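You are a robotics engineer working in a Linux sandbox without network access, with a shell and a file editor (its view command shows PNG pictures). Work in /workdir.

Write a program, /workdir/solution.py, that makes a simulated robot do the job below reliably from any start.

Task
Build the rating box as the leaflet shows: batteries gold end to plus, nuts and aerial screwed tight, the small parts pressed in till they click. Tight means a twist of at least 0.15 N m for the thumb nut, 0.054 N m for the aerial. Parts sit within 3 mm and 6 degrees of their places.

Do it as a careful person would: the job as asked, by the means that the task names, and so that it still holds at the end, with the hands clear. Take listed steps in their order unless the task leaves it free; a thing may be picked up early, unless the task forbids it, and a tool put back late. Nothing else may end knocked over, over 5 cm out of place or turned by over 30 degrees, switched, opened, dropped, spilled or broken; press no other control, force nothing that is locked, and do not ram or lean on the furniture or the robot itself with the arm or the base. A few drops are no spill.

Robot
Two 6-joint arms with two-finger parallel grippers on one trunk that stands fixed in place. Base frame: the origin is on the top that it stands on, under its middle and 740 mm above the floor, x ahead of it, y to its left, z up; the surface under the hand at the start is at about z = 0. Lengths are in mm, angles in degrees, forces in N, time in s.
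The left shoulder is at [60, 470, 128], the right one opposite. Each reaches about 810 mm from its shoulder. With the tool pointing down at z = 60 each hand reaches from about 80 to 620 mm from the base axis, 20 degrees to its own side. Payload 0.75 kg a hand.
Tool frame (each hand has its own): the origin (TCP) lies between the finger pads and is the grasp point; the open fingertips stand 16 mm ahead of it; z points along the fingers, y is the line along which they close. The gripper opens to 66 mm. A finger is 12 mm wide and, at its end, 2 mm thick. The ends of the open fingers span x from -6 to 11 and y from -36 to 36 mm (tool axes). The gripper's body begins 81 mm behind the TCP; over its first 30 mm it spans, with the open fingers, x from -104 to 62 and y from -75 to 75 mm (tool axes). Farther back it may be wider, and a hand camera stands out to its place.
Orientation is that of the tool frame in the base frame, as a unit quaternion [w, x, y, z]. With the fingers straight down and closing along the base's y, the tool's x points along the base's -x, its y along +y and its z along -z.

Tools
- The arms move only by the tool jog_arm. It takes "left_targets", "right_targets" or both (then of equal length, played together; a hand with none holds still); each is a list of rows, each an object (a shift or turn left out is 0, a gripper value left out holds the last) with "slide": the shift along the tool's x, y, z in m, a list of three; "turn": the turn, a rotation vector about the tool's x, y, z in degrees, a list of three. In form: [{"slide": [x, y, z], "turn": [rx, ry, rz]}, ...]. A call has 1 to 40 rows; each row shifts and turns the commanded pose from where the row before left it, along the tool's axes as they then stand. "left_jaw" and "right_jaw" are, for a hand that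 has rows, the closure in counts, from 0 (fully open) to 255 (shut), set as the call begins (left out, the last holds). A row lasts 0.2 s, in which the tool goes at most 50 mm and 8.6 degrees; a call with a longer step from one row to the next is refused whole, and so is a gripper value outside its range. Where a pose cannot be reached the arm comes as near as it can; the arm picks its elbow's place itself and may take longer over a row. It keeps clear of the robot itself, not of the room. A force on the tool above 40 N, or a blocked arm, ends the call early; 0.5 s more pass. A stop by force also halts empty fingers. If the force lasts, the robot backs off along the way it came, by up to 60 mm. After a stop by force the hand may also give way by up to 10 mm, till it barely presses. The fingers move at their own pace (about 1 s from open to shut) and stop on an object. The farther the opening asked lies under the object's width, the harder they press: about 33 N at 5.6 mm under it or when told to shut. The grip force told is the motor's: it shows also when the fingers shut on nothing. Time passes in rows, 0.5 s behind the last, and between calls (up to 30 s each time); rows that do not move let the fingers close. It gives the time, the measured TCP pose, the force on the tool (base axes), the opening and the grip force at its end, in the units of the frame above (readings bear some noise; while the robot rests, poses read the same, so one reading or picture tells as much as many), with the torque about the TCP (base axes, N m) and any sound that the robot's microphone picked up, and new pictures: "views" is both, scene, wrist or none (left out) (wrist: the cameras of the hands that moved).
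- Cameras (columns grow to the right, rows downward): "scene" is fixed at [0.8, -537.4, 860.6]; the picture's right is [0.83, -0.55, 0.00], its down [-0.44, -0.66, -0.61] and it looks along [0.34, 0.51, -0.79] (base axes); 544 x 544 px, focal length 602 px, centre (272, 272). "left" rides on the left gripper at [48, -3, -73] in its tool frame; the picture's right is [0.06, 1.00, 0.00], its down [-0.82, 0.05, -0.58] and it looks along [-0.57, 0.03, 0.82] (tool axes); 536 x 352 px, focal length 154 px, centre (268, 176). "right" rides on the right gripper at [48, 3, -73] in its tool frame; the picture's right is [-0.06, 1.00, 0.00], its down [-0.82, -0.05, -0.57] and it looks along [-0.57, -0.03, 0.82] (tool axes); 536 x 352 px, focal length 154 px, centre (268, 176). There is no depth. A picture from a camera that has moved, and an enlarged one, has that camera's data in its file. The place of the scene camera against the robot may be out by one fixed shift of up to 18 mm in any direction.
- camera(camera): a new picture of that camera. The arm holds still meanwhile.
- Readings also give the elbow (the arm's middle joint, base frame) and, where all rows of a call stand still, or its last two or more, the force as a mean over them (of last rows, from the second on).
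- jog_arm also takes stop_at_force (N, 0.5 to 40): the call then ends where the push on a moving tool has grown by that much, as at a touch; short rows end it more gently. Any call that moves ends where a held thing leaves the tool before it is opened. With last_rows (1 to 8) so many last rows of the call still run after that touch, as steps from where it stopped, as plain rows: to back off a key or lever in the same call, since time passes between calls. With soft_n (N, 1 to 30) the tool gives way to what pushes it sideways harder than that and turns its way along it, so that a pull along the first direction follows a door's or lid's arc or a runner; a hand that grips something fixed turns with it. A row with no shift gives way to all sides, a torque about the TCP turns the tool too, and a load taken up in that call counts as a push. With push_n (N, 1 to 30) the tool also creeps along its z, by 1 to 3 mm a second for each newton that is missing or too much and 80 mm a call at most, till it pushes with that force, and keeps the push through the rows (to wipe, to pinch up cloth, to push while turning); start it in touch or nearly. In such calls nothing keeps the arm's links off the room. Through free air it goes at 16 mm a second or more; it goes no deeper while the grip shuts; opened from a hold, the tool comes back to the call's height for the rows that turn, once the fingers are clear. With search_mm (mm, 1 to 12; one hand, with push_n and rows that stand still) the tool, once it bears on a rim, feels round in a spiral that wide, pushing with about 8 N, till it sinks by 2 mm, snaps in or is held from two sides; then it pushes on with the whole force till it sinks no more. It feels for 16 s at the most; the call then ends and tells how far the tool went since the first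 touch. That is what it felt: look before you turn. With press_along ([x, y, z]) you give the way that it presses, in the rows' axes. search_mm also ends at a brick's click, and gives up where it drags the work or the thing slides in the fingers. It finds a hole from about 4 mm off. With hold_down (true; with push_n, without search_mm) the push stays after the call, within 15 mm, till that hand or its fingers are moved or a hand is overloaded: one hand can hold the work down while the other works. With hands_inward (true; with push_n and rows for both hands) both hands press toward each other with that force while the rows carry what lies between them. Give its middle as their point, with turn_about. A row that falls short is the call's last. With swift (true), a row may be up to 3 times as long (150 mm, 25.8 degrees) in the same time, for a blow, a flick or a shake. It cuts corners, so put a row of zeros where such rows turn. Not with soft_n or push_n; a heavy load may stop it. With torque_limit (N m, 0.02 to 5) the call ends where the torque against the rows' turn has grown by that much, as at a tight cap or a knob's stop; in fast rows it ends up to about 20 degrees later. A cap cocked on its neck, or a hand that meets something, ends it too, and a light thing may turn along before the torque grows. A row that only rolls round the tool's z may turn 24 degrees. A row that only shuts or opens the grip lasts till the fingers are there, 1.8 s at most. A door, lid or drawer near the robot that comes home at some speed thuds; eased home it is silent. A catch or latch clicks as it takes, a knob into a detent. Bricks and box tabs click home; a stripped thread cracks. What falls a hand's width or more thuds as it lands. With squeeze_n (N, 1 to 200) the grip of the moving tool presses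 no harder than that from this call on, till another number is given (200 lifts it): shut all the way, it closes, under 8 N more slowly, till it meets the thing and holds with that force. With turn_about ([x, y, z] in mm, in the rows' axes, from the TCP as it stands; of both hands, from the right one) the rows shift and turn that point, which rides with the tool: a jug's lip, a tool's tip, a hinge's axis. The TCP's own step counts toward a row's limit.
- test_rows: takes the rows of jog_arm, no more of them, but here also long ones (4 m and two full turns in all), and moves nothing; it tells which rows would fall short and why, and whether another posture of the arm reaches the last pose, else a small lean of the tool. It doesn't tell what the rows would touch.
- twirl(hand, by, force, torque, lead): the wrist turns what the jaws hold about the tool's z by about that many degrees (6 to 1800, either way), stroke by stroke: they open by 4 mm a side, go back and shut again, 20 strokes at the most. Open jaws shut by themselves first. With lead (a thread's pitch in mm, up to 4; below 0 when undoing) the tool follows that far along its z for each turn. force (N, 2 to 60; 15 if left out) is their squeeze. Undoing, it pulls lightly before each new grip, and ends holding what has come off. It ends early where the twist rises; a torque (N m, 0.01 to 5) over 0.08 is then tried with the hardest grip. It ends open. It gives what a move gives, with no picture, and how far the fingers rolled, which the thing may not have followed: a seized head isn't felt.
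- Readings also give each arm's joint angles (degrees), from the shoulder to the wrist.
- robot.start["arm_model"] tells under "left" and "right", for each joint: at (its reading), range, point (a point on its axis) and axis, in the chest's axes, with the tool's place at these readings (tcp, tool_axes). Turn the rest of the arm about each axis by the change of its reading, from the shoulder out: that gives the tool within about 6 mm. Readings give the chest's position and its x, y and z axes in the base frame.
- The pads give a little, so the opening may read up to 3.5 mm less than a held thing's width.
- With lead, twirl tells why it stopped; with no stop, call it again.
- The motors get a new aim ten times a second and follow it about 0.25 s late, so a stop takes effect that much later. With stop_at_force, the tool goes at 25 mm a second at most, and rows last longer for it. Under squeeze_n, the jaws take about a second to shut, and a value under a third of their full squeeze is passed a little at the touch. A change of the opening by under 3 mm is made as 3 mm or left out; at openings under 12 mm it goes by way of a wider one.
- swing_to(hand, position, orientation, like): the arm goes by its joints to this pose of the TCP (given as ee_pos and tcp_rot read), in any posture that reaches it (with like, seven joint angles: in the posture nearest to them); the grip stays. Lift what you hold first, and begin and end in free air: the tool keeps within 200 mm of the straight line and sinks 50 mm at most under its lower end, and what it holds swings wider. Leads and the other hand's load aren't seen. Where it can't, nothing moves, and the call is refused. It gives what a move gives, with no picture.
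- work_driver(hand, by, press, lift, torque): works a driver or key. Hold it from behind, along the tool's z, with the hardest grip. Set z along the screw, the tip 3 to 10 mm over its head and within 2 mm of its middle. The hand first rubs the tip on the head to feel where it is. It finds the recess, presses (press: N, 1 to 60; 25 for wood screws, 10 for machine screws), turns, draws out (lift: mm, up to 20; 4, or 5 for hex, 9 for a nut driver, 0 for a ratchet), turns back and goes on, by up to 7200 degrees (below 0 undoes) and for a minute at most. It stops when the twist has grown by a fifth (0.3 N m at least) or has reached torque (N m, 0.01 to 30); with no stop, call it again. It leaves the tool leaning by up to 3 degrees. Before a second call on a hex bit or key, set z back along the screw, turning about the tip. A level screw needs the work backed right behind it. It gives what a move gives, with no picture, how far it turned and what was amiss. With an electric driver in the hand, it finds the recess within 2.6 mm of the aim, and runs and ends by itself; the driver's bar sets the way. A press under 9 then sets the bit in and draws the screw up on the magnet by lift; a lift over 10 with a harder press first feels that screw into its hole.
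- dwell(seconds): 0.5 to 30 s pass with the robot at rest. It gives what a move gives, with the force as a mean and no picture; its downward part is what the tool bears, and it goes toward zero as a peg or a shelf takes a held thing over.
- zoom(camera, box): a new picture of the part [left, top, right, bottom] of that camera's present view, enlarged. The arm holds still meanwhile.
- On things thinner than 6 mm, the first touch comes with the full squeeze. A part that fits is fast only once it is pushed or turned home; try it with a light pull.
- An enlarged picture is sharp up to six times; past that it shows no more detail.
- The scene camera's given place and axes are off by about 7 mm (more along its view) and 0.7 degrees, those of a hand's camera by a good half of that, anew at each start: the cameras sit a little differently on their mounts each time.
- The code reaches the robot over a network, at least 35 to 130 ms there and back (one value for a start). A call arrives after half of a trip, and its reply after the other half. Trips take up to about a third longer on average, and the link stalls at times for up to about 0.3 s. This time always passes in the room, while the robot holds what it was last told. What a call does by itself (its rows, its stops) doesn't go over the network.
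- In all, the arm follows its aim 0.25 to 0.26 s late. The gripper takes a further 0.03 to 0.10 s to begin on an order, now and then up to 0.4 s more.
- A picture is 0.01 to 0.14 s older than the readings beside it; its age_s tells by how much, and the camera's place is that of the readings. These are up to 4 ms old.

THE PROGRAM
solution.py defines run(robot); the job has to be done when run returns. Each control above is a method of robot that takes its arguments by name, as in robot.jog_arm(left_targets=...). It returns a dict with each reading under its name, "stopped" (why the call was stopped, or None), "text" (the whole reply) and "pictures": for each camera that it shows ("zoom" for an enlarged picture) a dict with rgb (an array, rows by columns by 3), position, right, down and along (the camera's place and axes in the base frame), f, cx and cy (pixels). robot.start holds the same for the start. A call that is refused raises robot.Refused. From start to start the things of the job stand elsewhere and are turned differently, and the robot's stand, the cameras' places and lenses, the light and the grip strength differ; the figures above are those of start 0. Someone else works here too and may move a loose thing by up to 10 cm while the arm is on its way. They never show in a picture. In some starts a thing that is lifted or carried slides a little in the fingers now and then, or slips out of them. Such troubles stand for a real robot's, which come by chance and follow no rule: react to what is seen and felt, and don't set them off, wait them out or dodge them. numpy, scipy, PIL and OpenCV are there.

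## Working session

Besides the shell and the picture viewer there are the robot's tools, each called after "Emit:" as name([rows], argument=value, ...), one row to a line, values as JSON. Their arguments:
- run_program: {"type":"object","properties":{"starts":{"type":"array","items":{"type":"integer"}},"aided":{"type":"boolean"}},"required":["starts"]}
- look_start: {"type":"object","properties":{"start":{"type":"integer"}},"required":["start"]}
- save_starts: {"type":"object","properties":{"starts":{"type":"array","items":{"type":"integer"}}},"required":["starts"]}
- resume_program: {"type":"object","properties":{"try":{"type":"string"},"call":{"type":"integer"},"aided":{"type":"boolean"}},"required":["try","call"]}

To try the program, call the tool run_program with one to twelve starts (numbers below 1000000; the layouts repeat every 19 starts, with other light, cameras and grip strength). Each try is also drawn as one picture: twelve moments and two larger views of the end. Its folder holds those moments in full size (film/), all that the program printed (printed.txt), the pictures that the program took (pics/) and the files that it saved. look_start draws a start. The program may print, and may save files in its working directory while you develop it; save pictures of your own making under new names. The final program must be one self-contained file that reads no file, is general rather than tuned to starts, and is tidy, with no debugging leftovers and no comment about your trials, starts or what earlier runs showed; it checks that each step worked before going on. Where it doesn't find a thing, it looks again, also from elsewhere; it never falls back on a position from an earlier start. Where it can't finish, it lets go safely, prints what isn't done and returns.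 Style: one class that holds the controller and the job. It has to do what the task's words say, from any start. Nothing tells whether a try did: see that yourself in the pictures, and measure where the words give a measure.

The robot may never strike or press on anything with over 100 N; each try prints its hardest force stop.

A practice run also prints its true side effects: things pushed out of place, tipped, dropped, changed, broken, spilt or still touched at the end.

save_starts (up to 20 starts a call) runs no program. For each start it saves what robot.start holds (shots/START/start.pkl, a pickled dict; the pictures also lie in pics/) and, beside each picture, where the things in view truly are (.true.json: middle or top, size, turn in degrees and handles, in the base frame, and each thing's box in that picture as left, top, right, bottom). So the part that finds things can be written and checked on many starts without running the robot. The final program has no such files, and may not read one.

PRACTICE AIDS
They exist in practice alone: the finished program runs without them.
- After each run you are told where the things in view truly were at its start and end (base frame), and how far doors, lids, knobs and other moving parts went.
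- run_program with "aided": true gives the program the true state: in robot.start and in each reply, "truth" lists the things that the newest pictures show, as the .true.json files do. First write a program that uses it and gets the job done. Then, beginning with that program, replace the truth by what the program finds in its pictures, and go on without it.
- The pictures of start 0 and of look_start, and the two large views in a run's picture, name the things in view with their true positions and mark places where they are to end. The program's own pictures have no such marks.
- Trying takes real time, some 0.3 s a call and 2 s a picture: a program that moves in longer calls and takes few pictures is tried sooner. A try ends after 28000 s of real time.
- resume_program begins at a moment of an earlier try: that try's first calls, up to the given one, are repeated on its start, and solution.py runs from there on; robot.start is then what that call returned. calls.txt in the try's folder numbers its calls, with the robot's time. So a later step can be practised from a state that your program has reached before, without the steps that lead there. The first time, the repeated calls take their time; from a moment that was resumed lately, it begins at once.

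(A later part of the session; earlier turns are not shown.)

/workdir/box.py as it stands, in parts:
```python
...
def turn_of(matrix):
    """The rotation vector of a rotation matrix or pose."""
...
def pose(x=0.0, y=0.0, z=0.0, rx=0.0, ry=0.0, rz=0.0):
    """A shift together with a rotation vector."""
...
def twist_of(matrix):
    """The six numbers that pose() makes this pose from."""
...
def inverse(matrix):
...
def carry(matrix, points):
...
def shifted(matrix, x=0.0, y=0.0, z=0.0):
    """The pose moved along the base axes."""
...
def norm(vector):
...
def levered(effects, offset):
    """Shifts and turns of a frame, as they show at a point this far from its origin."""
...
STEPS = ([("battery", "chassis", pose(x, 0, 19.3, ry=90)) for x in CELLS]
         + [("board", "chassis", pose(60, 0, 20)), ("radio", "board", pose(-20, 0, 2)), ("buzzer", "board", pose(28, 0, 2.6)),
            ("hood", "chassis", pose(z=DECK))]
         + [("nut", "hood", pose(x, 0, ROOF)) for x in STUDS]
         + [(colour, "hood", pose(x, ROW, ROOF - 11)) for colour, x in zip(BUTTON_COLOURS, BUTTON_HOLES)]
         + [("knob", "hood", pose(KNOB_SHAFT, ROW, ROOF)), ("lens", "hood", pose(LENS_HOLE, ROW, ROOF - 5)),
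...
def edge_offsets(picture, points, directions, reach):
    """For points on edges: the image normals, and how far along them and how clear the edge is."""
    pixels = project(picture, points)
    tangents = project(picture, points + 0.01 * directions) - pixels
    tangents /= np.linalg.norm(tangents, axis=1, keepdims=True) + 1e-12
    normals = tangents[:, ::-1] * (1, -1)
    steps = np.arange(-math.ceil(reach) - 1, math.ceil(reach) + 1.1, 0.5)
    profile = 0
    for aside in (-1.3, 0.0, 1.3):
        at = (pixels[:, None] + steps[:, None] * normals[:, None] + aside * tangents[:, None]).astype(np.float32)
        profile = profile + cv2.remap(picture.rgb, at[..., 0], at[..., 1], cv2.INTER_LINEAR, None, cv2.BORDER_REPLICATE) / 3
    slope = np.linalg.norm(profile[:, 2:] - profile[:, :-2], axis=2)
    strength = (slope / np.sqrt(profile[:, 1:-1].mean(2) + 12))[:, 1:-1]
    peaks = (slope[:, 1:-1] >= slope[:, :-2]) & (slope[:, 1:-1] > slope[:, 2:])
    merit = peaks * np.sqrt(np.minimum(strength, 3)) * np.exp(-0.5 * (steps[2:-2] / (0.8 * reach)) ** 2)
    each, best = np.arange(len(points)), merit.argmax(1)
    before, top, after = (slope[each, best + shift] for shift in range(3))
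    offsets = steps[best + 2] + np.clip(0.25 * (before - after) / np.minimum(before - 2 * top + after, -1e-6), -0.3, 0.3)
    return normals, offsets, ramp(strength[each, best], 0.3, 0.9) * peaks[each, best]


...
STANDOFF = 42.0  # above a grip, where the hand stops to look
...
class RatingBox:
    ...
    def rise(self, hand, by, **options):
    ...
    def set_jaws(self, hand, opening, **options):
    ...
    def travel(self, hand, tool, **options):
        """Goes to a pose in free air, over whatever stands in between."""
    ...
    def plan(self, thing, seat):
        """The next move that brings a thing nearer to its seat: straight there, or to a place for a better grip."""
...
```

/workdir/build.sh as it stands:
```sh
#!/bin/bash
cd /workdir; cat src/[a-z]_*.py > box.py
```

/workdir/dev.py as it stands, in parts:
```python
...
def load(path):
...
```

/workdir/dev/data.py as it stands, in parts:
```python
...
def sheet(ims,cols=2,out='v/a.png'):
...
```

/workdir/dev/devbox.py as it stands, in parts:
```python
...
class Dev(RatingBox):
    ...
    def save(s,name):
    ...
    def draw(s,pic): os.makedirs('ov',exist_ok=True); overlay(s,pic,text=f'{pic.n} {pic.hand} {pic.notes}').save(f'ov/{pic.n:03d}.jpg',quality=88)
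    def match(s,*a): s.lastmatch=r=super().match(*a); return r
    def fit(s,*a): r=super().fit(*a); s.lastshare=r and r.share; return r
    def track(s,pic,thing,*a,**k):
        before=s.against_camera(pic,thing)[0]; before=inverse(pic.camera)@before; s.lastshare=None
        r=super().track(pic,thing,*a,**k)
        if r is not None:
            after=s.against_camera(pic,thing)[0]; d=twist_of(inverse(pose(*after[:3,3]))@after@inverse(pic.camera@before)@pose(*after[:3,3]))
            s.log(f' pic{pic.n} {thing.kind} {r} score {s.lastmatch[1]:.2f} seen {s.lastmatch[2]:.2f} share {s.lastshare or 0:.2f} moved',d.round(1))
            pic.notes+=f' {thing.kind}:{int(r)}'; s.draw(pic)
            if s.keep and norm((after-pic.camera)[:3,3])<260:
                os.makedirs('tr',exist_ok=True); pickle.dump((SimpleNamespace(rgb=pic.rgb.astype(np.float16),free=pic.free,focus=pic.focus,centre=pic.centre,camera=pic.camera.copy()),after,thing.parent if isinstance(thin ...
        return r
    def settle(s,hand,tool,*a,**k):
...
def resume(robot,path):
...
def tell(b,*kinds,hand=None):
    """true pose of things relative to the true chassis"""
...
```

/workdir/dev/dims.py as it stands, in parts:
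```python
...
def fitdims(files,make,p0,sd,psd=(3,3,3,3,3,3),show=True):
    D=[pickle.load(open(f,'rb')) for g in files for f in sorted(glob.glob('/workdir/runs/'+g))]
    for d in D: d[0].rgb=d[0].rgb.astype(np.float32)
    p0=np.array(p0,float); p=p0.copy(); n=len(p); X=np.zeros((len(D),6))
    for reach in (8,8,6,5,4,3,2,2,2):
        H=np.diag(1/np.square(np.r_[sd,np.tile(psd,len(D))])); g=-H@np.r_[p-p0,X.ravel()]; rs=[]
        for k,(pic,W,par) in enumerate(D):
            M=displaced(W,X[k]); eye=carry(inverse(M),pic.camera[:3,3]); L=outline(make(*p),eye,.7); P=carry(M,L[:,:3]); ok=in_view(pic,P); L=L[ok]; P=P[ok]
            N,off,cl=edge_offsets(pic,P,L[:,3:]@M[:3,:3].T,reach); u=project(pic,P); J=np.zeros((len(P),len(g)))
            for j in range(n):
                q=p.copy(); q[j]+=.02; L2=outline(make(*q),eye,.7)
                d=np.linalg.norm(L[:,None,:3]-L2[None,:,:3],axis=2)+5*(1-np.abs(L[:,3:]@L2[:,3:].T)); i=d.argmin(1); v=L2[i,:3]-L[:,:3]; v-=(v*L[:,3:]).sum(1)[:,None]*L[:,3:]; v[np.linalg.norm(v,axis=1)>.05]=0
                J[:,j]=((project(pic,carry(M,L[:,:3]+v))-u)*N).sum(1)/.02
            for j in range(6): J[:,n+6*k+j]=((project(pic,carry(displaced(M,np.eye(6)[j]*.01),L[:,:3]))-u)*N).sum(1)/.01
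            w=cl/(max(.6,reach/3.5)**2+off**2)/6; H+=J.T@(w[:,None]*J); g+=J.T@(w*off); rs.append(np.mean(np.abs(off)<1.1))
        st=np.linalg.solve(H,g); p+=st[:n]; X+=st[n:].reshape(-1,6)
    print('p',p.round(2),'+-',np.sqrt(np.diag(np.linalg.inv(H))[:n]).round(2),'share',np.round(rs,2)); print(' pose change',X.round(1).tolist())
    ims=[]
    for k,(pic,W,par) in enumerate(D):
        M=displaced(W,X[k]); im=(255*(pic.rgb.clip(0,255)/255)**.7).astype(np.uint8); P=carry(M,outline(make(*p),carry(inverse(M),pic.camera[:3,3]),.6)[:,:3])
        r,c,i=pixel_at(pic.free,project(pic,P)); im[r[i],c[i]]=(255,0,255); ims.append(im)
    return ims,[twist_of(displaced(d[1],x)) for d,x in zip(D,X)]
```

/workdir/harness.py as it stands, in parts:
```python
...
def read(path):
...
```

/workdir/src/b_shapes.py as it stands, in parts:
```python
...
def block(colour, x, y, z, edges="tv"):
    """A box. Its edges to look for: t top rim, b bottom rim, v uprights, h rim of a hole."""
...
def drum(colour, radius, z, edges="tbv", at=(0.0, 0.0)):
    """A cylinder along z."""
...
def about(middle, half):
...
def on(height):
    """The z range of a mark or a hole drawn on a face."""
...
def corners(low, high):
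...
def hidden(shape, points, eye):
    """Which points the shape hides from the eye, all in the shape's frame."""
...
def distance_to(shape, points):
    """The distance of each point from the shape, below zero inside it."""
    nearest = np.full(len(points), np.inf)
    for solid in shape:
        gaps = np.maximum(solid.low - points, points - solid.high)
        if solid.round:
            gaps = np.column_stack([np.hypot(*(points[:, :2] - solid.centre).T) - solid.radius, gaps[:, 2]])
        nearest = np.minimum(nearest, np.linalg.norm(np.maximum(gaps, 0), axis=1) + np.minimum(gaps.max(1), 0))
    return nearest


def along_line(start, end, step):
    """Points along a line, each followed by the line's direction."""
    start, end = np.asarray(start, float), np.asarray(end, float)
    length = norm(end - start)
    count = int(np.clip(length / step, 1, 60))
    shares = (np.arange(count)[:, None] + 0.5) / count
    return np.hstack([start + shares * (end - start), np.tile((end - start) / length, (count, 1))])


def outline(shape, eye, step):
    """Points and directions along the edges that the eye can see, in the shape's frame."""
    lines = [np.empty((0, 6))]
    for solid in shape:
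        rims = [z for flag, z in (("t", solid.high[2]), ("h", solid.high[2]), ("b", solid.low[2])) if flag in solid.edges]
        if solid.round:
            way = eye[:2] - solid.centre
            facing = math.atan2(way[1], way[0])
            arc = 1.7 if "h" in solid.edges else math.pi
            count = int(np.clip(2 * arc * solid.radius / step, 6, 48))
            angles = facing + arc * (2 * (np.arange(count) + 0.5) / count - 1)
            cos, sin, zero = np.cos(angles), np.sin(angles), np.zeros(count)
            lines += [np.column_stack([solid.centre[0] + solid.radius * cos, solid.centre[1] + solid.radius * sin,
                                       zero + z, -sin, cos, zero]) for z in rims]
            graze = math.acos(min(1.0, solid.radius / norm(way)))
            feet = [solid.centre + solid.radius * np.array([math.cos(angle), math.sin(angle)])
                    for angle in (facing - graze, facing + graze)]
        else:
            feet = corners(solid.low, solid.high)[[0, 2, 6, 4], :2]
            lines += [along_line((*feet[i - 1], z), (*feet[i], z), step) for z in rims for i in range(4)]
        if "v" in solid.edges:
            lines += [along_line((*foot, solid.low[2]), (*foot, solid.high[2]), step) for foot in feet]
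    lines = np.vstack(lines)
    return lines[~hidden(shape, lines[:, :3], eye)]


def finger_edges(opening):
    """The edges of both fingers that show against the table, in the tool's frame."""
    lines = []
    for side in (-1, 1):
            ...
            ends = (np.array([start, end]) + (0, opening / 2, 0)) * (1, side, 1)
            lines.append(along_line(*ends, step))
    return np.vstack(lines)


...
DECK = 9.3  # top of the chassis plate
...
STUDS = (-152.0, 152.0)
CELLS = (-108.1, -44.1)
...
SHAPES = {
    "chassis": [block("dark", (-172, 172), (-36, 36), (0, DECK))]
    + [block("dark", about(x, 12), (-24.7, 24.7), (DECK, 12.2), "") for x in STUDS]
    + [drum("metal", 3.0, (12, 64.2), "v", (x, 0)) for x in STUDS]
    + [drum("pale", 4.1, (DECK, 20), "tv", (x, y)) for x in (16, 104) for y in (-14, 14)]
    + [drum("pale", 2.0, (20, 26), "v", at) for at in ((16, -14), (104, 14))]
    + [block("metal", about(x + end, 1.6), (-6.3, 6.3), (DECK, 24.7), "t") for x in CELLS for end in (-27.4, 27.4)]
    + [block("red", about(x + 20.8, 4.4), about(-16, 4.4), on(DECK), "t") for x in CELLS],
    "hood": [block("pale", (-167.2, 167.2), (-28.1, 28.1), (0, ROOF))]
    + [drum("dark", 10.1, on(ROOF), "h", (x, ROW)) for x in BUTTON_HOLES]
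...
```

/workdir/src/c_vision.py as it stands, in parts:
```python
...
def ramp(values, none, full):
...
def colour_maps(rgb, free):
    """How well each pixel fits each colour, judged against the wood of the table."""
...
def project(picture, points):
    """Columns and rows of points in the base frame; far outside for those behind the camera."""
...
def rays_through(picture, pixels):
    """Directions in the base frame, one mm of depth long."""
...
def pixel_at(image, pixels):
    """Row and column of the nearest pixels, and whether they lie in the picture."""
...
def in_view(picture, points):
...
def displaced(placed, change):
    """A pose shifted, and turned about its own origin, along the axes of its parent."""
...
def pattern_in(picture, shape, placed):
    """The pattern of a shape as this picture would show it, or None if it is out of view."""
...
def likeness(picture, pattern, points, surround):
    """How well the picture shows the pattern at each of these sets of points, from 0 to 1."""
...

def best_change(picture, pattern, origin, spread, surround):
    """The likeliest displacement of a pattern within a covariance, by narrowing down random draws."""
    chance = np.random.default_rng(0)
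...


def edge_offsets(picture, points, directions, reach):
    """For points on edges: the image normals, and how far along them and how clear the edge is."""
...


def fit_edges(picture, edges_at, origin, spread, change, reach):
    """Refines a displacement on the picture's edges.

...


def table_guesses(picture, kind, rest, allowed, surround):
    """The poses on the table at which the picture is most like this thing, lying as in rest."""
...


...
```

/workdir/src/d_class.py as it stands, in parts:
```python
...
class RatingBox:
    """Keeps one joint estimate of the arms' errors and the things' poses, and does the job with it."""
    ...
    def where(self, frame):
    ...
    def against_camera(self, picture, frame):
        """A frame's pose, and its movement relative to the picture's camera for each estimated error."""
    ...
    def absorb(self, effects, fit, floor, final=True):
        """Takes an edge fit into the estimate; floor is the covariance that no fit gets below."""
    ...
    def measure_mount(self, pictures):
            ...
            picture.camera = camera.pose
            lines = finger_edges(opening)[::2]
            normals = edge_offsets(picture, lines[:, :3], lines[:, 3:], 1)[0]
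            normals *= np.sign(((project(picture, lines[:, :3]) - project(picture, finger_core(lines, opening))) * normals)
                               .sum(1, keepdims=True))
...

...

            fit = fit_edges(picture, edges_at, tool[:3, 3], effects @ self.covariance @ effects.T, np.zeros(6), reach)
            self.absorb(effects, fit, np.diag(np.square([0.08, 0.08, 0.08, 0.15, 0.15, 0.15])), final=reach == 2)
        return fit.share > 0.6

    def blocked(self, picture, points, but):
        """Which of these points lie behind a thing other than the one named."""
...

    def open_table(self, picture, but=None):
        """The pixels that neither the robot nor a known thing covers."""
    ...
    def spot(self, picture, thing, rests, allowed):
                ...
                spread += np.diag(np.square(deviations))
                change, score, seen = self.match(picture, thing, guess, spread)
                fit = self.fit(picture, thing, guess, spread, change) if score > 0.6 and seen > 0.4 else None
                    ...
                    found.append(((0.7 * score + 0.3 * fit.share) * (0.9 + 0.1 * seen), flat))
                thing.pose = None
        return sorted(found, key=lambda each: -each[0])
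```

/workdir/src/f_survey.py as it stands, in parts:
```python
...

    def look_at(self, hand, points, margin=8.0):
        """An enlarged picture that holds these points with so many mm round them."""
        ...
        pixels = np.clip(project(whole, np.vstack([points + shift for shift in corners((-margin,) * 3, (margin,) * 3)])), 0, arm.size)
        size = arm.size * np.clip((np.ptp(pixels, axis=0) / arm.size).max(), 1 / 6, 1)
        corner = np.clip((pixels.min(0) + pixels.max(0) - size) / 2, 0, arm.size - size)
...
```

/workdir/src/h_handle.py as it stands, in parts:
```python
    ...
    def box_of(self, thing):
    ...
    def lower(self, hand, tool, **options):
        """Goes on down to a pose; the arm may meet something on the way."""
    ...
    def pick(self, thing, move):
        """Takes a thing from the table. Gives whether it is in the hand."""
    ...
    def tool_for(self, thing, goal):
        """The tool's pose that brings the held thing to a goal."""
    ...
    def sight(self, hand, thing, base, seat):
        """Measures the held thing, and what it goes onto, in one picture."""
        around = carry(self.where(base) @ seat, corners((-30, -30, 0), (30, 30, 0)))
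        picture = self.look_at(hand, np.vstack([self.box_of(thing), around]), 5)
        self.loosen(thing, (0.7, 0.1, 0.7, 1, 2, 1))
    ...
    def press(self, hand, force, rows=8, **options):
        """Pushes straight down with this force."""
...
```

View /workdir/v/a.png

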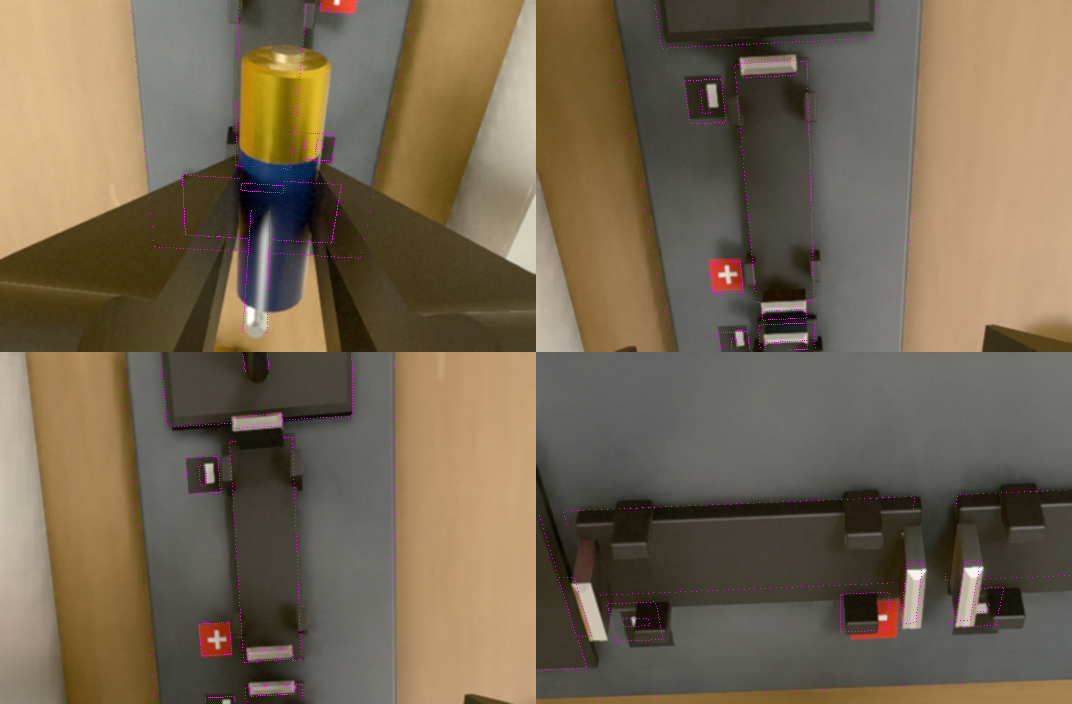

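```bash
cd /workdir; python - <<'E'
s=open('src/b_shapes.py').read()
a=s.index('    "chassis": [');b=s.index('    "hood": [')
s=s[:a]+'''    "chassis": [block("dark", (-172, 172), (-36, 36), (0, DECK))]
    + [block("dark", about(x, 11.8), (-24.5, 24.5), (DECK, 12.2), "t") for x in STUDS]
    + [drum("metal", 3.0, (12, 64.2), "v", (x, 0)) for x in STUDS]
    + [drum("pale", 4.1, (DECK, 20), "tv", (x, y)) for x in (16, 104) for y in (-14, 14)]
    + [drum("pale", 2.0, (20, 26), "v", at) for at in ((16, -14), (104, 14))]
    + [block("metal", about(x + end, 1.35), (-6.05, 6.05), (DECK, 24.4), "t") for x in CELLS for end in (-27.4, 27.4)]
    + [block("red", about(x + 21.1, 4.4), about(-16.2, 4.4), on(DECK), "t") for x in CELLS],
'''+s[b:]
a=s.index('def outline(');b=s.index('def finger_edges')
s=s[:a]+'''def outline(shape, eye, step):
    """Points, directions and the solid's number along the edges that the eye can see, in the shape's frame."""
    edges = []
    for number, solid in enumerate(shape):
        rims = [z for flag, z in (("t", solid.high[2]), ("h", solid.high[2]), ("b", solid.low[2])) if flag in solid.edges]
        if solid.round:
            way = eye[:2] - solid.centre
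            facing = math.atan2(way[1], way[0])
            arc = 1.7 if "h" in solid.edges else math.pi
            count = int(np.clip(2 * arc * solid.radius / step, 6, 48))
            angles = facing + arc * (2 * (np.arange(count) + 0.5) / count - 1)
            cos, sin, zero = np.cos(angles), np.sin(angles), np.zeros(count)
            lines = [np.column_stack([solid.centre[0] + solid.radius * cos, solid.centre[1] + solid.radius * sin,
                                      zero + z, -sin, cos, zero]) for z in rims]
            graze = math.acos(min(1.0, solid.radius / norm(way)))
            feet = [solid.centre + solid.radius * np.array([math.cos(angle), math.sin(angle)])
                    for angle in (facing - graze, facing + graze)]
        else:
            feet = corners(solid.low, solid.high)[[0, 2, 6, 4], :2]
            lines = [along_line((*feet[i - 1], z), (*feet[i], z), step) for z in rims for i in range(4)]
        if "v" in solid.edges:
            lines += [along_line((*foot, solid.low[2]), (*foot, solid.high[2]), step) for foot in feet]
        edges += [np.column_stack([line, np.full(len(line), number)]) for line in lines]
    edges = np.vstack(edges)
    return edges[~hidden(shape, edges[:, :3], eye)]


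'''+s[b:]
s=s.replace("count = int(np.clip(length / step, 1, 60))","count = int(np.clip(length / step, 1, 110))")
open('src/b_shapes.py','w').write(s)

s=open('src/c_vision.py').read()
a=s.index('def fit_edges(');b=s.index('def table_guesses')
s=s[:a]+'''def fit_edges(picture, edges, origin, spread, change, reaches):
    """Refines a displacement about an origin, searching ever nearer round the edges (as outline gives them).

    The result holds the displacement, what the edges tell about it in information form,
    and the share that fits, in which small solids count for more than their length.
    """
    for reach in reaches:
        moved = displaced(pose(*origin), change)
        points = carry(moved, edges[:, :3] - origin)
        normals, offsets, clearness = edge_offsets(picture, points, edges[:, 3:6] @ moved[:3, :3].T, reach)
        clearness *= in_view(picture, points)
        local = carry(inverse(picture.camera), points)
        pull = np.column_stack([normals, -(normals * local[:, :2]).sum(1) / local[:, 2]])
        pull = (pull * picture.focus / local[:, 2:]) @ picture.camera[:3, :3].T
        effects = np.hstack([pull, np.radians(np.cross(points - moved[:3, 3], pull))])
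        wanted = offsets + effects @ change
        noise = max(0.6, reach / 3.5)
        for _ in range(3):
            weights = clearness / (noise ** 2 + (wanted - effects @ change) ** 2)
            certainty, evidence = effects.T @ (weights[:, None] * effects), effects.T @ (weights * wanted)
            change = spread @ np.linalg.solve(np.eye(6) + certainty @ spread, evidence)
    solids = edges[:, 6].astype(int)
    fits = np.minimum(2 * clearness, 1) * ramp(np.abs(wanted - effects @ change), 1.8, 0.6)
    share = np.average(fits, weights=(np.bincount(solids)[solids] + 10) ** -0.5)
    return SimpleNamespace(change=change, certainty=certainty, evidence=evidence, share=share, extent=np.ptp(points, axis=0).max())


def placed_edges(placed, edges):
    return np.column_stack([carry(placed, edges[:, :3]), edges[:, 3:6] @ placed[:3, :3].T, edges[:, 6]])


'''+s[b:]
a=s.index('def best_change(');b=s.index('def edge_offsets')
s=s[:a]+'''def root_of(spread):
    values, vectors = np.linalg.eigh(spread)
    return vectors * np.sqrt(np.maximum(values, 0))


def likeness_after(picture, pattern, origin, changes, surround):
    turns = Rotation.from_rotvec(changes[:, 3:], degrees=True).as_matrix()
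    return likeness(picture, pattern, (pattern.points - origin) @ turns.transpose(0, 2, 1) + origin + changes[:, None, :3], surround)


def best_change(picture, pattern, origin, spread, surround, chance):
    """The likeliest displacement of a pattern within a covariance, by narrowing down random draws."""
    scale = root_of(spread)
    middle, width = np.zeros(6), 1.2 * np.eye(6)
    for count in (500, 250, 200, 150, 100):
        draws = np.clip(np.vstack([middle, middle + chance.standard_normal((count, 6)) @ width.T]), -3.2, 3.2)
        scores = likeness_after(picture, pattern, origin, draws @ scale.T, surround)
        best = np.argsort(0.002 * (draws ** 2).sum(1) - scores)[:16]
        middle = draws[best[0]]
        width = np.linalg.cholesky(0.9 * np.cov(draws[best].T) + 0.06 * width @ width.T)
    return scale @ middle, scores[best[0]]


'''+s[b:]
open('src/c_vision.py','w').write(s)

s=open('src/b_shapes.py').read()
s=s.replace('''            lines.append(along_line(*ends, step))
    return np.vstack(lines)''','''            lines.append(along_line(*ends, step))
    return np.pad(np.vstack(lines), ((0, 0), (0, 1)))''')
open('src/b_shapes.py','w').write(s)

s=open('src/d_class.py').read()
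s=s.replace("lines[:, :3], lines[:, 3:], 1)[0]","lines[:, :3], lines[:, 3:6], 1)[0]")
a=s.index('            lines = finger_edges(opening)\n\n');b=s.index('            self.absorb(effects, fit, np.diag(np.square([0.08')
s=s[:a]+'''            fit = fit_edges(picture, placed_edges(tool, finger_edges(opening)), tool[:3, 3],
                            effects @ self.covariance @ effects.T, np.zeros(6), np.linspace(reach, 1.8, 4))
'''+s[b:]
a=s.index('    def match(');b=s.index('    def open_table')
s=s[:a]+'''    def edges_of(self, picture, thing, placed, change):
        """The edges of a thing that the picture would show after this displacement, at its pose before it."""
        moved = displaced(placed, change)
        eye = picture.camera[:3, 3]
        edges = outline(thing.shape, carry(inverse(moved), eye), min(4.0 * norm(placed[:3, 3] - eye) / picture.focus, 3.0))
        edges = edges[in_view(picture, carry(moved, edges[:, :3]))]
        if len(edges):
            edges = edges[~self.blocked(picture, carry(moved, edges[:, :3]), thing)]
        return placed_edges(placed, edges)

    def match(self, picture, thing, placed, spread, tries, least):
        """Looks for a thing near a pose, by its colours and then its edges.

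        Gives None if less than this share of it is in view, and else the best fit, with a score for its colours.
        """
        pattern = pattern_in(picture, thing.shape, placed)
        if pattern is None:
            return None
        clear = ~self.blocked(picture, pattern.points, thing)
        if pattern.weights[clear & in_view(picture, pattern.points)].sum() < least:
            return None
        pattern = SimpleNamespace(points=pattern.points[clear], colours=pattern.colours[clear],
                                  weights=pattern.weights[clear] / pattern.weights[clear].sum())
        origin, surround, chance = placed[:3, 3], self.surround(picture, thing.kind), np.random.default_rng(0)
        reach = np.clip(2.0 * picture.focus / norm(origin - picture.camera[:3, 3]), 3, 8)
        scale = root_of(spread)
        best = SimpleNamespace(merit=-1.0, score=0.0, share=0.0)
        for attempt in range(tries):
            if attempt % 4 == 0:
                start, score = best_change(picture, pattern, origin, spread, surround, chance)
                edges = self.edges_of(picture, thing, placed, start)
            else:
                start = (attempt > 1) * (best.change + scale @ chance.normal(0, 0.4, 6))
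            if score < 0.56 or len(edges) < 12:
                return best
            fit = fit_edges(picture, edges, origin, spread, start, np.linspace(reach, 1.8, 4))
            points = carry(displaced(placed, fit.change) @ inverse(placed), pattern.points)
            fit.seen = pattern.weights @ in_view(picture, points)
            fit.score = 0.5 + (likeness(picture, pattern, points, surround) - 0.5) / max(fit.seen, 0.3)
            fit.merit = fit.score + fit.share - 0.004 * norm(np.linalg.pinv(scale, 1e-4) @ fit.change) ** 2
            best = max(best, fit, key=lambda each: each.merit)
        edges = self.edges_of(picture, thing, placed, best.change)
        if len(edges) >= 12:
            vars(best).update(vars(fit_edges(picture, edges, origin, spread, best.change, (2.5, 1.8, 1.8))))
        return best

    def track(self, picture, thing, least=0.3):
        """Measures a thing that should be in the picture. Gives True, False, or None if too little of it shows."""
        for last in (False, True):
            placed, effects = self.against_camera(picture, thing)
            fit = self.match(picture, thing, placed, effects @ self.covariance @ effects.T, 8, least)
            if fit is None:
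                return None
            if fit.score < 0.6 or fit.share < 0.42:
                return False
            sight = placed[:3, 3] - picture.camera[:3, 3]
            floor = np.diag(np.square([0.12] * 3 + [math.degrees(0.35 / fit.extent) + 0.03] * 3))
            floor[:3, :3] += np.outer(sight, sight) * (0.5 * norm(sight) / picture.focus / fit.extent + 0.006) ** 2
            final = last or (norm(fit.change[:3]) < 5 and norm(fit.change[3:]) < 2)
            self.absorb(effects, fit, floor, final)
            if final:
                picture.camera = self.where(self.arms[picture.hand].camera)
                return True

'''+s[b:]
a=s.index("                change, score, seen = self.match(picture, thing, guess");b=s.index("                thing.pose = None")
s=s[:a]+'''                fit = self.match(picture, thing, guess, spread, 1, 0.35)
                if fit is not None and fit.score > 0.6:
                    flat = displaced(guess, fit.change * (1, 1, 0, 0, 0, 1))
                    found.append(((0.7 * fit.score + 0.3 * fit.share) * (0.9 + 0.1 * fit.seen), flat))
'''+s[b:]
open('src/d_class.py','w').write(s)
s=open('dev/devbox.py').read()
s=s.replace("    def fit(s,*a): r=super().fit(*a); s.lastshare=r and r.share; return r\n","").replace("score {s.lastmatch[1]:.2f} seen {s.lastmatch[2]:.2f} share {s.lastshare or 0:.2f}","score {s.lastmatch.score:.2f} share {s.lastmatch.share:.2f}")
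open('dev/devbox.py','w').write(s)
s=open('dev/dims.py').read()
s=s.replace("L[:,3:]","L[:,3:6]").replace("L2[:,3:]","L2[:,3:6]"); open('dev/dims.py','w').write(s)
E
./build.sh; cat > dev/bench.py <<'E'
from dims import *
def bench(files,kind,sd=(3,3,3,.9,.9,.9),n=10,tries=8):
    b=RatingBox.__new__(RatingBox); b.things=[]; th=SimpleNamespace(kind=kind,shape=SHAPES[kind]); rng=np.random.default_rng(1); ims=[]
    for f in [f for g in files for f in sorted(glob.glob('/workdir/runs/'+g))]:
        pic,W,par=pickle.load(open(f,'rb')); pic.rgb=pic.rgb.astype(np.float32); pic.colours=colour_maps(pic.rgb,pic.free)
        eye=pic.camera[:3,3]; E=levered(np.eye(6),W[:3,3]-eye); S=E@np.diag(np.square(sd))@E.T; R=[]; t=time.time()
        at=carry(inverse(W),eye+rays_through(pic,np.array([[268.,176]]))[0]*(eye[2]-20)/-rays_through(pic,np.array([[268.,176]]))[0,2]) if kind in('chassis','hood') else np.zeros(3)
        for k in range(n):
            P=displaced(W,root_of(S)@rng.normal(size=6)); fit=b.match(pic,th,P,S,tries,.03)
            if fit and fit.score: R.append((fit.score+fit.share,fit.score,fit.share,displaced(P,fit.change)))
        if not R: print(f[14:],'none'); continue
        R.sort(key=lambda r:-r[0]); B=R[0][3]
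        print(f[14:],f'{(time.time()-t)/n:.1f}s',np.round(R[0][1:3],2),'err',np.array([norm(carry(r[3],at)-carry(B,at)) for r in R]).round(1),'share',np.round(R[-1][2],2))
        im=(255*(pic.rgb.clip(0,255)/255)**.7).astype(np.uint8); r,c,i=pixel_at(pic.free,project(pic,carry(B,outline(th.shape,carry(inverse(B),eye),.7)[:,:3]))); im[r[i],c[i]]=(255,0,255); ims.append(im)
    return ims
if __name__=='__main__':
    ims=bench(sys.argv[2:],sys.argv[1]); sheet(ims[:6],3)
E
python dev/bench.py chassis '019*/tr/0*chassis.pkl'
```

```text
019_start2/tr/021_chassis.pkl 0.1s [0.8  0.58] err [0.  0.  0.  0.  0.1 0.  0.1 0.  0.  0.8] share 0.49
019_start2/tr/022_chassis.pkl 0.1s [0.78 0.5 ] err [0.  2.2 0.  2.2 2.1 2.2 5.9 1.2 7.  3.2] share 0.39
019_start2/tr/024_chassis.pkl 0.1s [0.77 0.66] err [ 0.   0.   5.7  0.1  9.4 16.4  2.6  1.9  7.3  2.4] share 0.44
019_start2/tr/025_chassis.pkl 0.1s [0.91 0.7 ] err [0.  0.  0.  0.1 0.1 1.2 5.7 2.7 2.5 5.8] share 0.58
019_start2/tr/026_chassis.pkl 0.1s [0.93 0.72] err [0.  0.  1.1 1.1 0.  0.1 1.1 0.1 1.1 1. ] share 0.66
```

```bash
cd /workdir; cat > dev/t.py <<'E'
from bench import *
b=RatingBox.__new__(RatingBox); b.things=[]; th=SimpleNamespace(kind='chassis',shape=SHAPES['chassis']); rng=np.random.default_rng(1); ims=[]
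for n in ('025','024'):
    pic,W,par=pickle.load(open(f'runs/019_start2/tr/{n}_chassis.pkl','rb')); pic.rgb=pic.rgb.astype(np.float32); pic.colours=colour_maps(pic.rgb,pic.free)
    eye=pic.camera[:3,3]; E=levered(np.eye(6),W[:3,3]-eye); S=E@np.diag(np.square((3,3,3,.9,.9,.9)))@E.T; at=(-108,0,15)
    for k in range(5):
        P=displaced(W,root_of(S)@rng.normal(size=6)); pat=pattern_in(pic,th.shape,P); sur=b.surround(pic,'chassis'); o=[]
        for j in range(3):
            c,s=best_change(pic,pat,P[:3,3],S,sur,rng); o+=[carry(inverse(W)@displaced(P,c),at)-at,round(s,2)]
        print(n,carry(inverse(W)@P,at)-at,*o)
    ims.append((np.dstack([pic.colours[COLOURS.index(c)] for c in('red','dark','pale')])*255).astype(np.uint8))
sheet(ims)
E
python dev/t.py
```

```text
025 [-0.64 -1.21 -4.87] [-0.78 -0.04  0.54] 0.82 [-0.16 -0.01 -1.2 ] 0.81 [-1.13  0.01  1.22] 0.82
025 [-6.04 -8.51 -1.18] [-0.48 -0.11  1.29] 0.83 [-0.39 -0.05  1.52] 0.83 [-0.82 -0.29  2.68] 0.84
025 [ 0.7   9.47 -3.81] [-1.19  0.96  1.07] 0.8 [-1.06  0.94  0.61] 0.8 [-1.07  0.98 -0.06] 0.8
025 [-5.53  6.32  0.19] [-1.09  0.12  0.34] 0.87 [-1.69 -0.09  1.21] 0.86 [-1.59  0.28  1.39] 0.86
025 [3.36 4.21 0.22] [-0.89 -0.1   2.62] 0.81 [-1.06 -0.26  2.23] 0.81 [-1.01 -0.23  2.23] 0.81
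024 [-4.36 -1.43 -2.64] [ 0.2  -6.4  -6.24] 0.73 [ 0.05 -6.18 -6.  ] 0.73 [ 0.01 -5.6  -5.14] 0.73
024 [3.37 3.82 0.25] [-0.38 -0.06 -0.67] 0.7 [ 1.77 -5.32 -5.47] 0.73 [-0.04 -1.26 -2.38] 0.71
024 [-7.46 -0.9   1.19] [-0.55 -3.83  0.22] 0.7 [-0.29 -5.3  -1.69] 0.7 [ 0.35 -6.36 -4.37] 0.72
024 [-0.06 -1.73 -0.34] [ 1.45 -7.56 -7.72] 0.71 [ 1.52 -6.93 -6.99] 0.71 [ 1.75 -8.51 -8.89] 0.72
024 [ 3.94 -1.83  0.22] [ 1.04 -2.75 -3.57] 0.68 [ 0.72 -5.75 -6.37] 0.7 [ 1.04 -4.12 -4.77] 0.7
```

View /workdir/v/a.png

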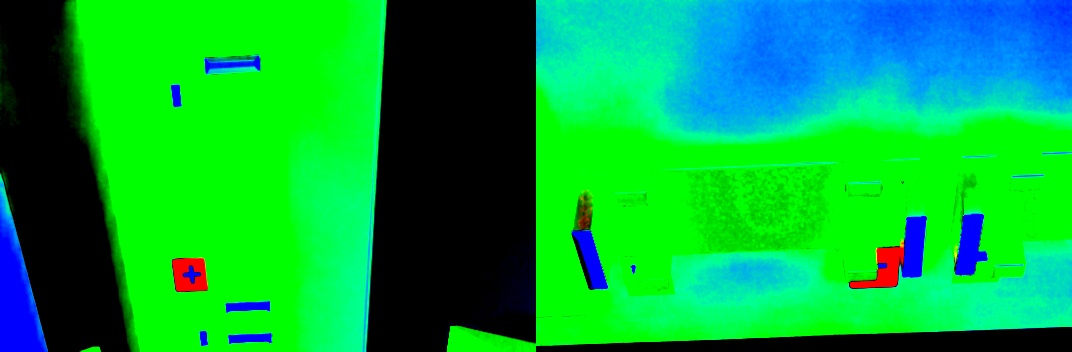

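```bash
cd /workdir; python - <<'E'
s=open('src/c_vision.py').read()
s=s.replace("merit = peaks * np.sqrt(np.minimum(strength, 3)) *","merit = peaks * np.sqrt(ramp(strength, 0.25, 2.5)) *")
open('src/c_vision.py','w').write(s)
E
./build.sh; cat > dev/t.py <<'E'
from bench import *
import box
b=RatingBox.__new__(RatingBox); b.things=[]; th=SimpleNamespace(kind='chassis',shape=SHAPES['chassis']); rng=np.random.default_rng(1); ims=[]
for n in ('025',):
    pic,W,par=pickle.load(open(f'runs/019_start2/tr/{n}_chassis.pkl','rb')); pic.rgb=pic.rgb.astype(np.float32); pic.colours=colour_maps(pic.rgb,pic.free)
    eye=pic.camera[:3,3]; E=levered(np.eye(6),W[:3,3]-eye); S=E@np.diag(np.square((3,3,3,.9,.9,.9)))@E.T; at=(-108,0,15)
    for k in range(10):
        P=displaced(W,root_of(S)@rng.normal(size=6)); f=b.match(pic,th,P,S,8,.03); B=displaced(P,f.change)
        print(n,carry(inverse(W)@P,at)-at,carry(inverse(W)@B,at)-at,turn_of(inverse(W)@B),np.round([f.score,f.share,f.merit],2))
        im=(255*(pic.rgb.clip(0,255)/255)**.7).astype(np.uint8); r,c,i=pixel_at(pic.free,project(pic,carry(B,outline(th.shape,carry(inverse(B),eye),.7)[:,:3]))); im[r[i],c[i]]=(255,0,255); ims.append((f.share,im))
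ims.sort(key=lambda x:x[0]); sheet([ims[0][1],ims[-1][1]])
E
python dev/t.py
```

```text
025 [-0.64 -1.21 -4.87] [-1.46  0.07 -1.  ] [-0.58  1.58  0.13] [0.89 0.7  1.57]
025 [-0.59 -1.81  1.25] [-1.26 -0.95  4.59] [-0.47  1.71  0.19] [0.87 0.71 1.55]
025 [-1.08  1.5   2.17] [-1.26 -0.99  4.6 ] [-0.33  1.69  0.19] [0.87 0.7  1.51]
025 [-3.65 -3.7  -1.76] [-1.33  0.24  2.06] [-2.14  0.99  0.69] [0.9  0.65 1.49]
025 [ 0.74 -2.21  1.86] [ 0.31 -0.25  1.04] [0.86 2.62 0.93] [0.89 0.52 1.41]
025 [-6.55 -2.87  1.3 ] [-1.29 -0.92  4.57] [0.19 1.09 0.16] [0.88 0.67 1.45]
025 [4.07 0.67 2.81] [-1.26 -1.    4.59] [-0.23  1.66  0.18] [0.9  0.7  1.52]
025 [-0.22  1.07  0.26] [-0.48  0.56 -4.02] [ 2.04 -1.88  0.06] [0.85 0.72 1.46]
025 [-0.95  2.23 -3.76] [-1.33  0.27  2.06] [-2.28  0.87  0.66] [0.89 0.65 1.49]
025 [ 4.07 -1.05  0.95] [-1.28 -0.89  4.6 ] [0.1  1.09 0.23] [0.9  0.67 1.49]
```

View /workdir/v/a.png

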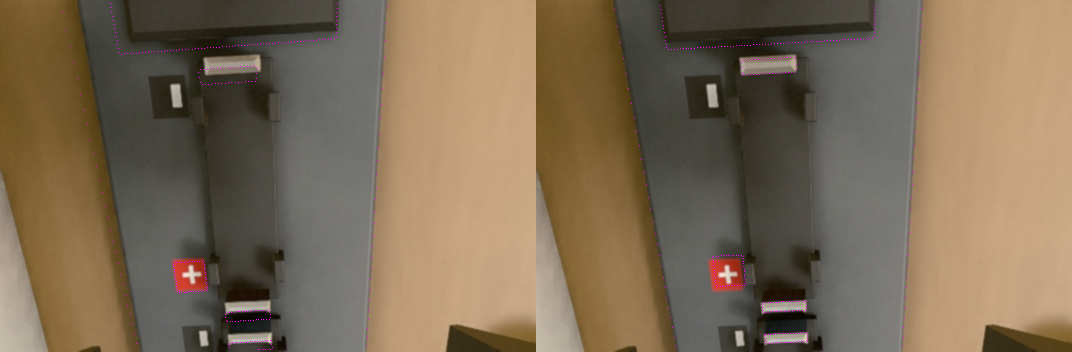

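```bash
cd /workdir; python - <<'E'
s=open('src/b_shapes.py').read()
s=s.replace('(-24.5, 24.5), (DECK, 12.2), "t")','(-24.5, 24.5), (DECK, 12.2), "")')
s=s.replace("for number, solid in enumerate(shape):\n        rims","for solid in shape:\n        rims").replace("np.full(len(line), number)]) for line in lines]","np.full(len(line), len(edges) + number)]) for number, line in enumerate(lines)]")
s=s.replace("the solid's number along","the edge's number along")
open('src/b_shapes.py','w').write(s)
s=open('src/c_vision.py').read()
s=s.replace("in which small solids count","in which short edges count").replace("solids = edges[:, 6]","numbers = edges[:, 6]").replace("np.bincount(solids)[solids]","np.bincount(numbers)[numbers]")
open('src/c_vision.py','w').write(s)
s=open('src/d_class.py').read()
s=s.replace("effects.T, 8, least)","effects.T, 16, least)").replace("/ norm(origin - picture.camera[:3, 3]), 3, 8)","/ norm(origin - picture.camera[:3, 3]), 3, 10)").replace("start, np.linspace(reach, 1.8, 4))","start, np.linspace(reach * (1 - attempt % 2 / 2) + 0.5, 1.8, 5))")
open('src/d_class.py','w').write(s)
s=open('dev/bench.py').read()
s=s.replace("sd=(3,3,3,.9,.9,.9),n=10,tries=8","sd=(3,3,1.7,.8,.8,.8),n=10,tries=16"); open('dev/bench.py','w').write(s)
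E
./build.sh; python dev/bench.py chassis '019*/tr/0*chassis.pkl'
```

```text
019_start2/tr/021_chassis.pkl 0.2s [0.79 0.61] err [0.  0.1 0.  0.1 0.1 0.1 0.  0.1 0.  0. ] share 0.6
019_start2/tr/022_chassis.pkl 0.2s [0.73 0.56] err [0.  5.7 0.  0.1 0.  0.1 8.7 0.1 7.9 8.7] share 0.52
019_start2/tr/024_chassis.pkl 0.2s [0.78 0.63] err [0.  0.5 0.3 0.4 0.3 6.7 7.1 6.9 6.8 3.9] share 0.51
019_start2/tr/025_chassis.pkl 0.1s [0.85 0.78] err [0.  0.  0.  4.2 4.2 6.7 3.5 7.4 7.1 7.8] share 0.62
019_start2/tr/026_chassis.pkl 0.2s [0.91 0.76] err [0.  0.1 0.1 1.2 1.4 1.4 1.4 1.1 1.3 1.1] share 0.71
```

```bash
cd /workdir; python - <<'E'
s=open('dev/bench.py').read()
s=s.replace("        for k in range(n):\n","""        F=[b.match(pic,th,P,4*S,tries,.03) for P in [displaced(W,1.5*root_of(S)@np.random.default_rng(k).normal(size=6)) for k in range(12)]]
        k=int(np.argmax([f.share+.5*f.score if f else 0 for f in F]))
        if F[k] and F[k].score: W0=W; W=displaced(displaced(W,1.5*root_of(S)@np.random.default_rng(k).normal(size=6)),F[k].change); print('   ref moved',(carry(W,at)-carry(W0,at)).round(1),end=' ')
        t=time.time()
        for k in range(n):
""")
open('dev/bench.py','w').write(s)
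E
python dev/bench.py chassis '019*/tr/0*chassis.pkl'
```

```text
   ref moved [-0.4 -0.5 -0.5] 019_start2/tr/021_chassis.pkl 0.2s [0.79 0.6 ] err [0.  0.3 0.  0.1 0.2 0.1 0.1 0.2 0.1 0.8] share 0.56
   ref moved [-1.1 -1.6 -4.9] 019_start2/tr/022_chassis.pkl 0.2s [0.73 0.56] err [0. 0. 0. 0. 0. 0. 0. 0. 0. 0.] share 0.57
   ref moved [ 1.2 -3.4  1.4] 019_start2/tr/024_chassis.pkl 0.2s [0.75 0.67] err [0.  0.  5.3 6.  1.  0.6 0.8 4.1 1.  3. ] share 0.6
   ref moved [-0.3 -0.7 -3.9] 019_start2/tr/025_chassis.pkl 0.2s [0.86 0.8 ] err [0.  0.1 0.1 0.1 1.5 1.4 1.5 1.5 2.7 3.5] share 0.62
   ref moved [ 0.6 -0.9 -1.9] 019_start2/tr/026_chassis.pkl 0.2s [0.92 0.75] err [0.  0.  0.  0.1 0.1 0.  0.3 0.8 0.  0.7] share 0.71
```

View /workdir/v/a.png

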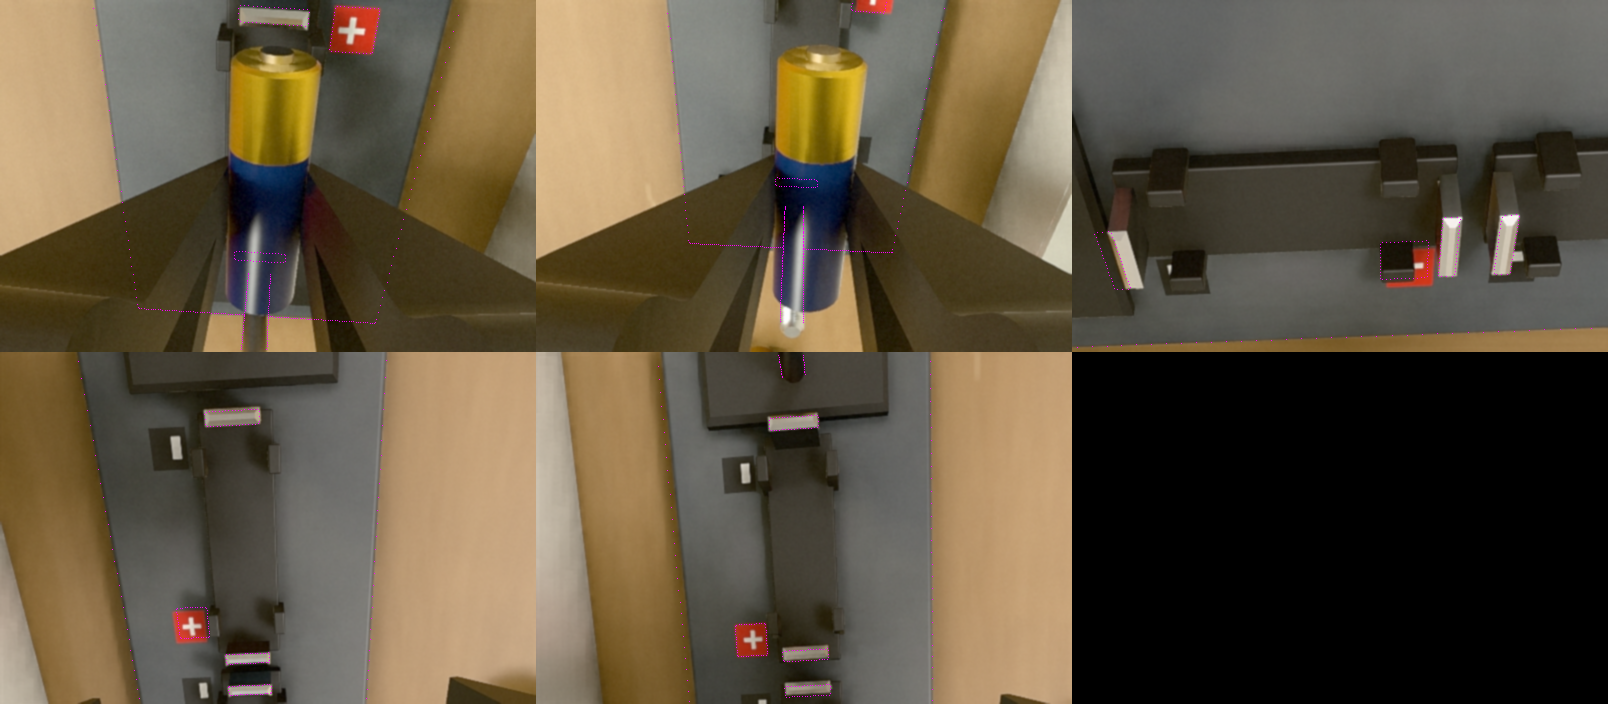

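```bash
cd /workdir; python - <<'E'
s=open('src/f_survey.py').read()
s=s.replace('def look_at(self, hand, points, margin=8.0):','def look_at(self, hand, points, margin=8.0, zoom=3.0):').replace(".max(), 1 / 6, 1)",".max(), 1 / zoom, 1)")
open('src/f_survey.py','w').write(s)
s=open('src/h_handle.py').read()
s=s.replace("""around]), 5)""","""around]), 5, 2.0)""").replace("corners((-30, -30, 0), (30, 30, 0))","corners((-20, -20, 0), (20, 20, 0))")
s=s.replace("""        picture = self.look_at(hand, np.vstack([self.box_of(thing), around]), 5, 2.0)""","""        ahead = carry(self.where(hand), [(70, 0, 40), (3, 0, 12), (-20, 0, 16)])
        picture = self.look_at(hand, np.vstack([ahead, around]), 3, 2.0)""")
open('src/h_handle.py','w').write(s)
E
./build.sh; cat >> dev/devbox.py <<'E'
def bring(b,i,hover):
    kind,base,seat=STEPS[i]; base=getattr(b,base); th=min([t for t in b.things if t.kind==kind and not t.fitted],key=lambda t:norm((b.where(t)-b.where(base)@seat)[:3,3]))
    m=b.plan(th,b.where(base)@seat); h=m.hand; seat=inverse(b.where(base))@m.goal
    ok=b.pick(th,m); print(kind,h,'final',m.final,'pick',ok,'opening',b.arms[h].opening)
    if not ok: raise SystemExit
    b.travel(h,shifted(b.tool_for(th,m.goal),z=STANDOFF)); r=[b.sight(h,th,base,seat)]
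    for k in range(2):
        b.settle(h,shifted(b.tool_for(th,b.where(base)@seat),z=hover)); r.append(b.sight(h,th,base,seat))
    print(r,'in hand',twist_of(th.pose@m.grip).round(1)); b.cur=(h,th,base,seat); b.save(f'hover{i}'); return b.cur
def off(b,label=''):
    h,th,base,seat=b.cur; r=b.reply; G=b.where(base)@seat; W=b.where(th); C=b.where(b.chassis)[:3,:3]
    print(label,f'n{b.robot.n} off',(C.T@(W-G)[:3,3]).round(1),(C.T@turn_of(W@inverse(G))).round(1),'F',b.arms[h].force,'open',b.arms[h].opening,r['stopped'],[l for l in r['text'].split('\n') if not re.match(r'(left|right|time_s|chest)',l)])
E
cat > solution.py <<'E'
import sys; sys.path[:0]=['/workdir/dev']
from devbox import *
def run(robot):
    b=resume(robot,'016_start2/surveyed')
    h,th,base,seat=bring(b,0,16); off(b,'hover'); tell(b,'battery')
    for dz in (8,3):
        b.lower(h,shifted(b.tool_for(th,b.where(base)@seat),z=dz)); off(b,f'low{dz}')
    for f in (8,20):
        b.press(h,f); off(b,f'press{f}')
    b.sight(h,th,base,seat); off(b,'seen'); tell(b,'battery')
    b.set_jaws(h,24,rest=2); b.rise(h,40); tell(b,'battery'); b.look_at(h,carry(b.where(base)@seat,[(0,0,-25),(0,0,25)]),10)
E
```

```text
(no output)
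```

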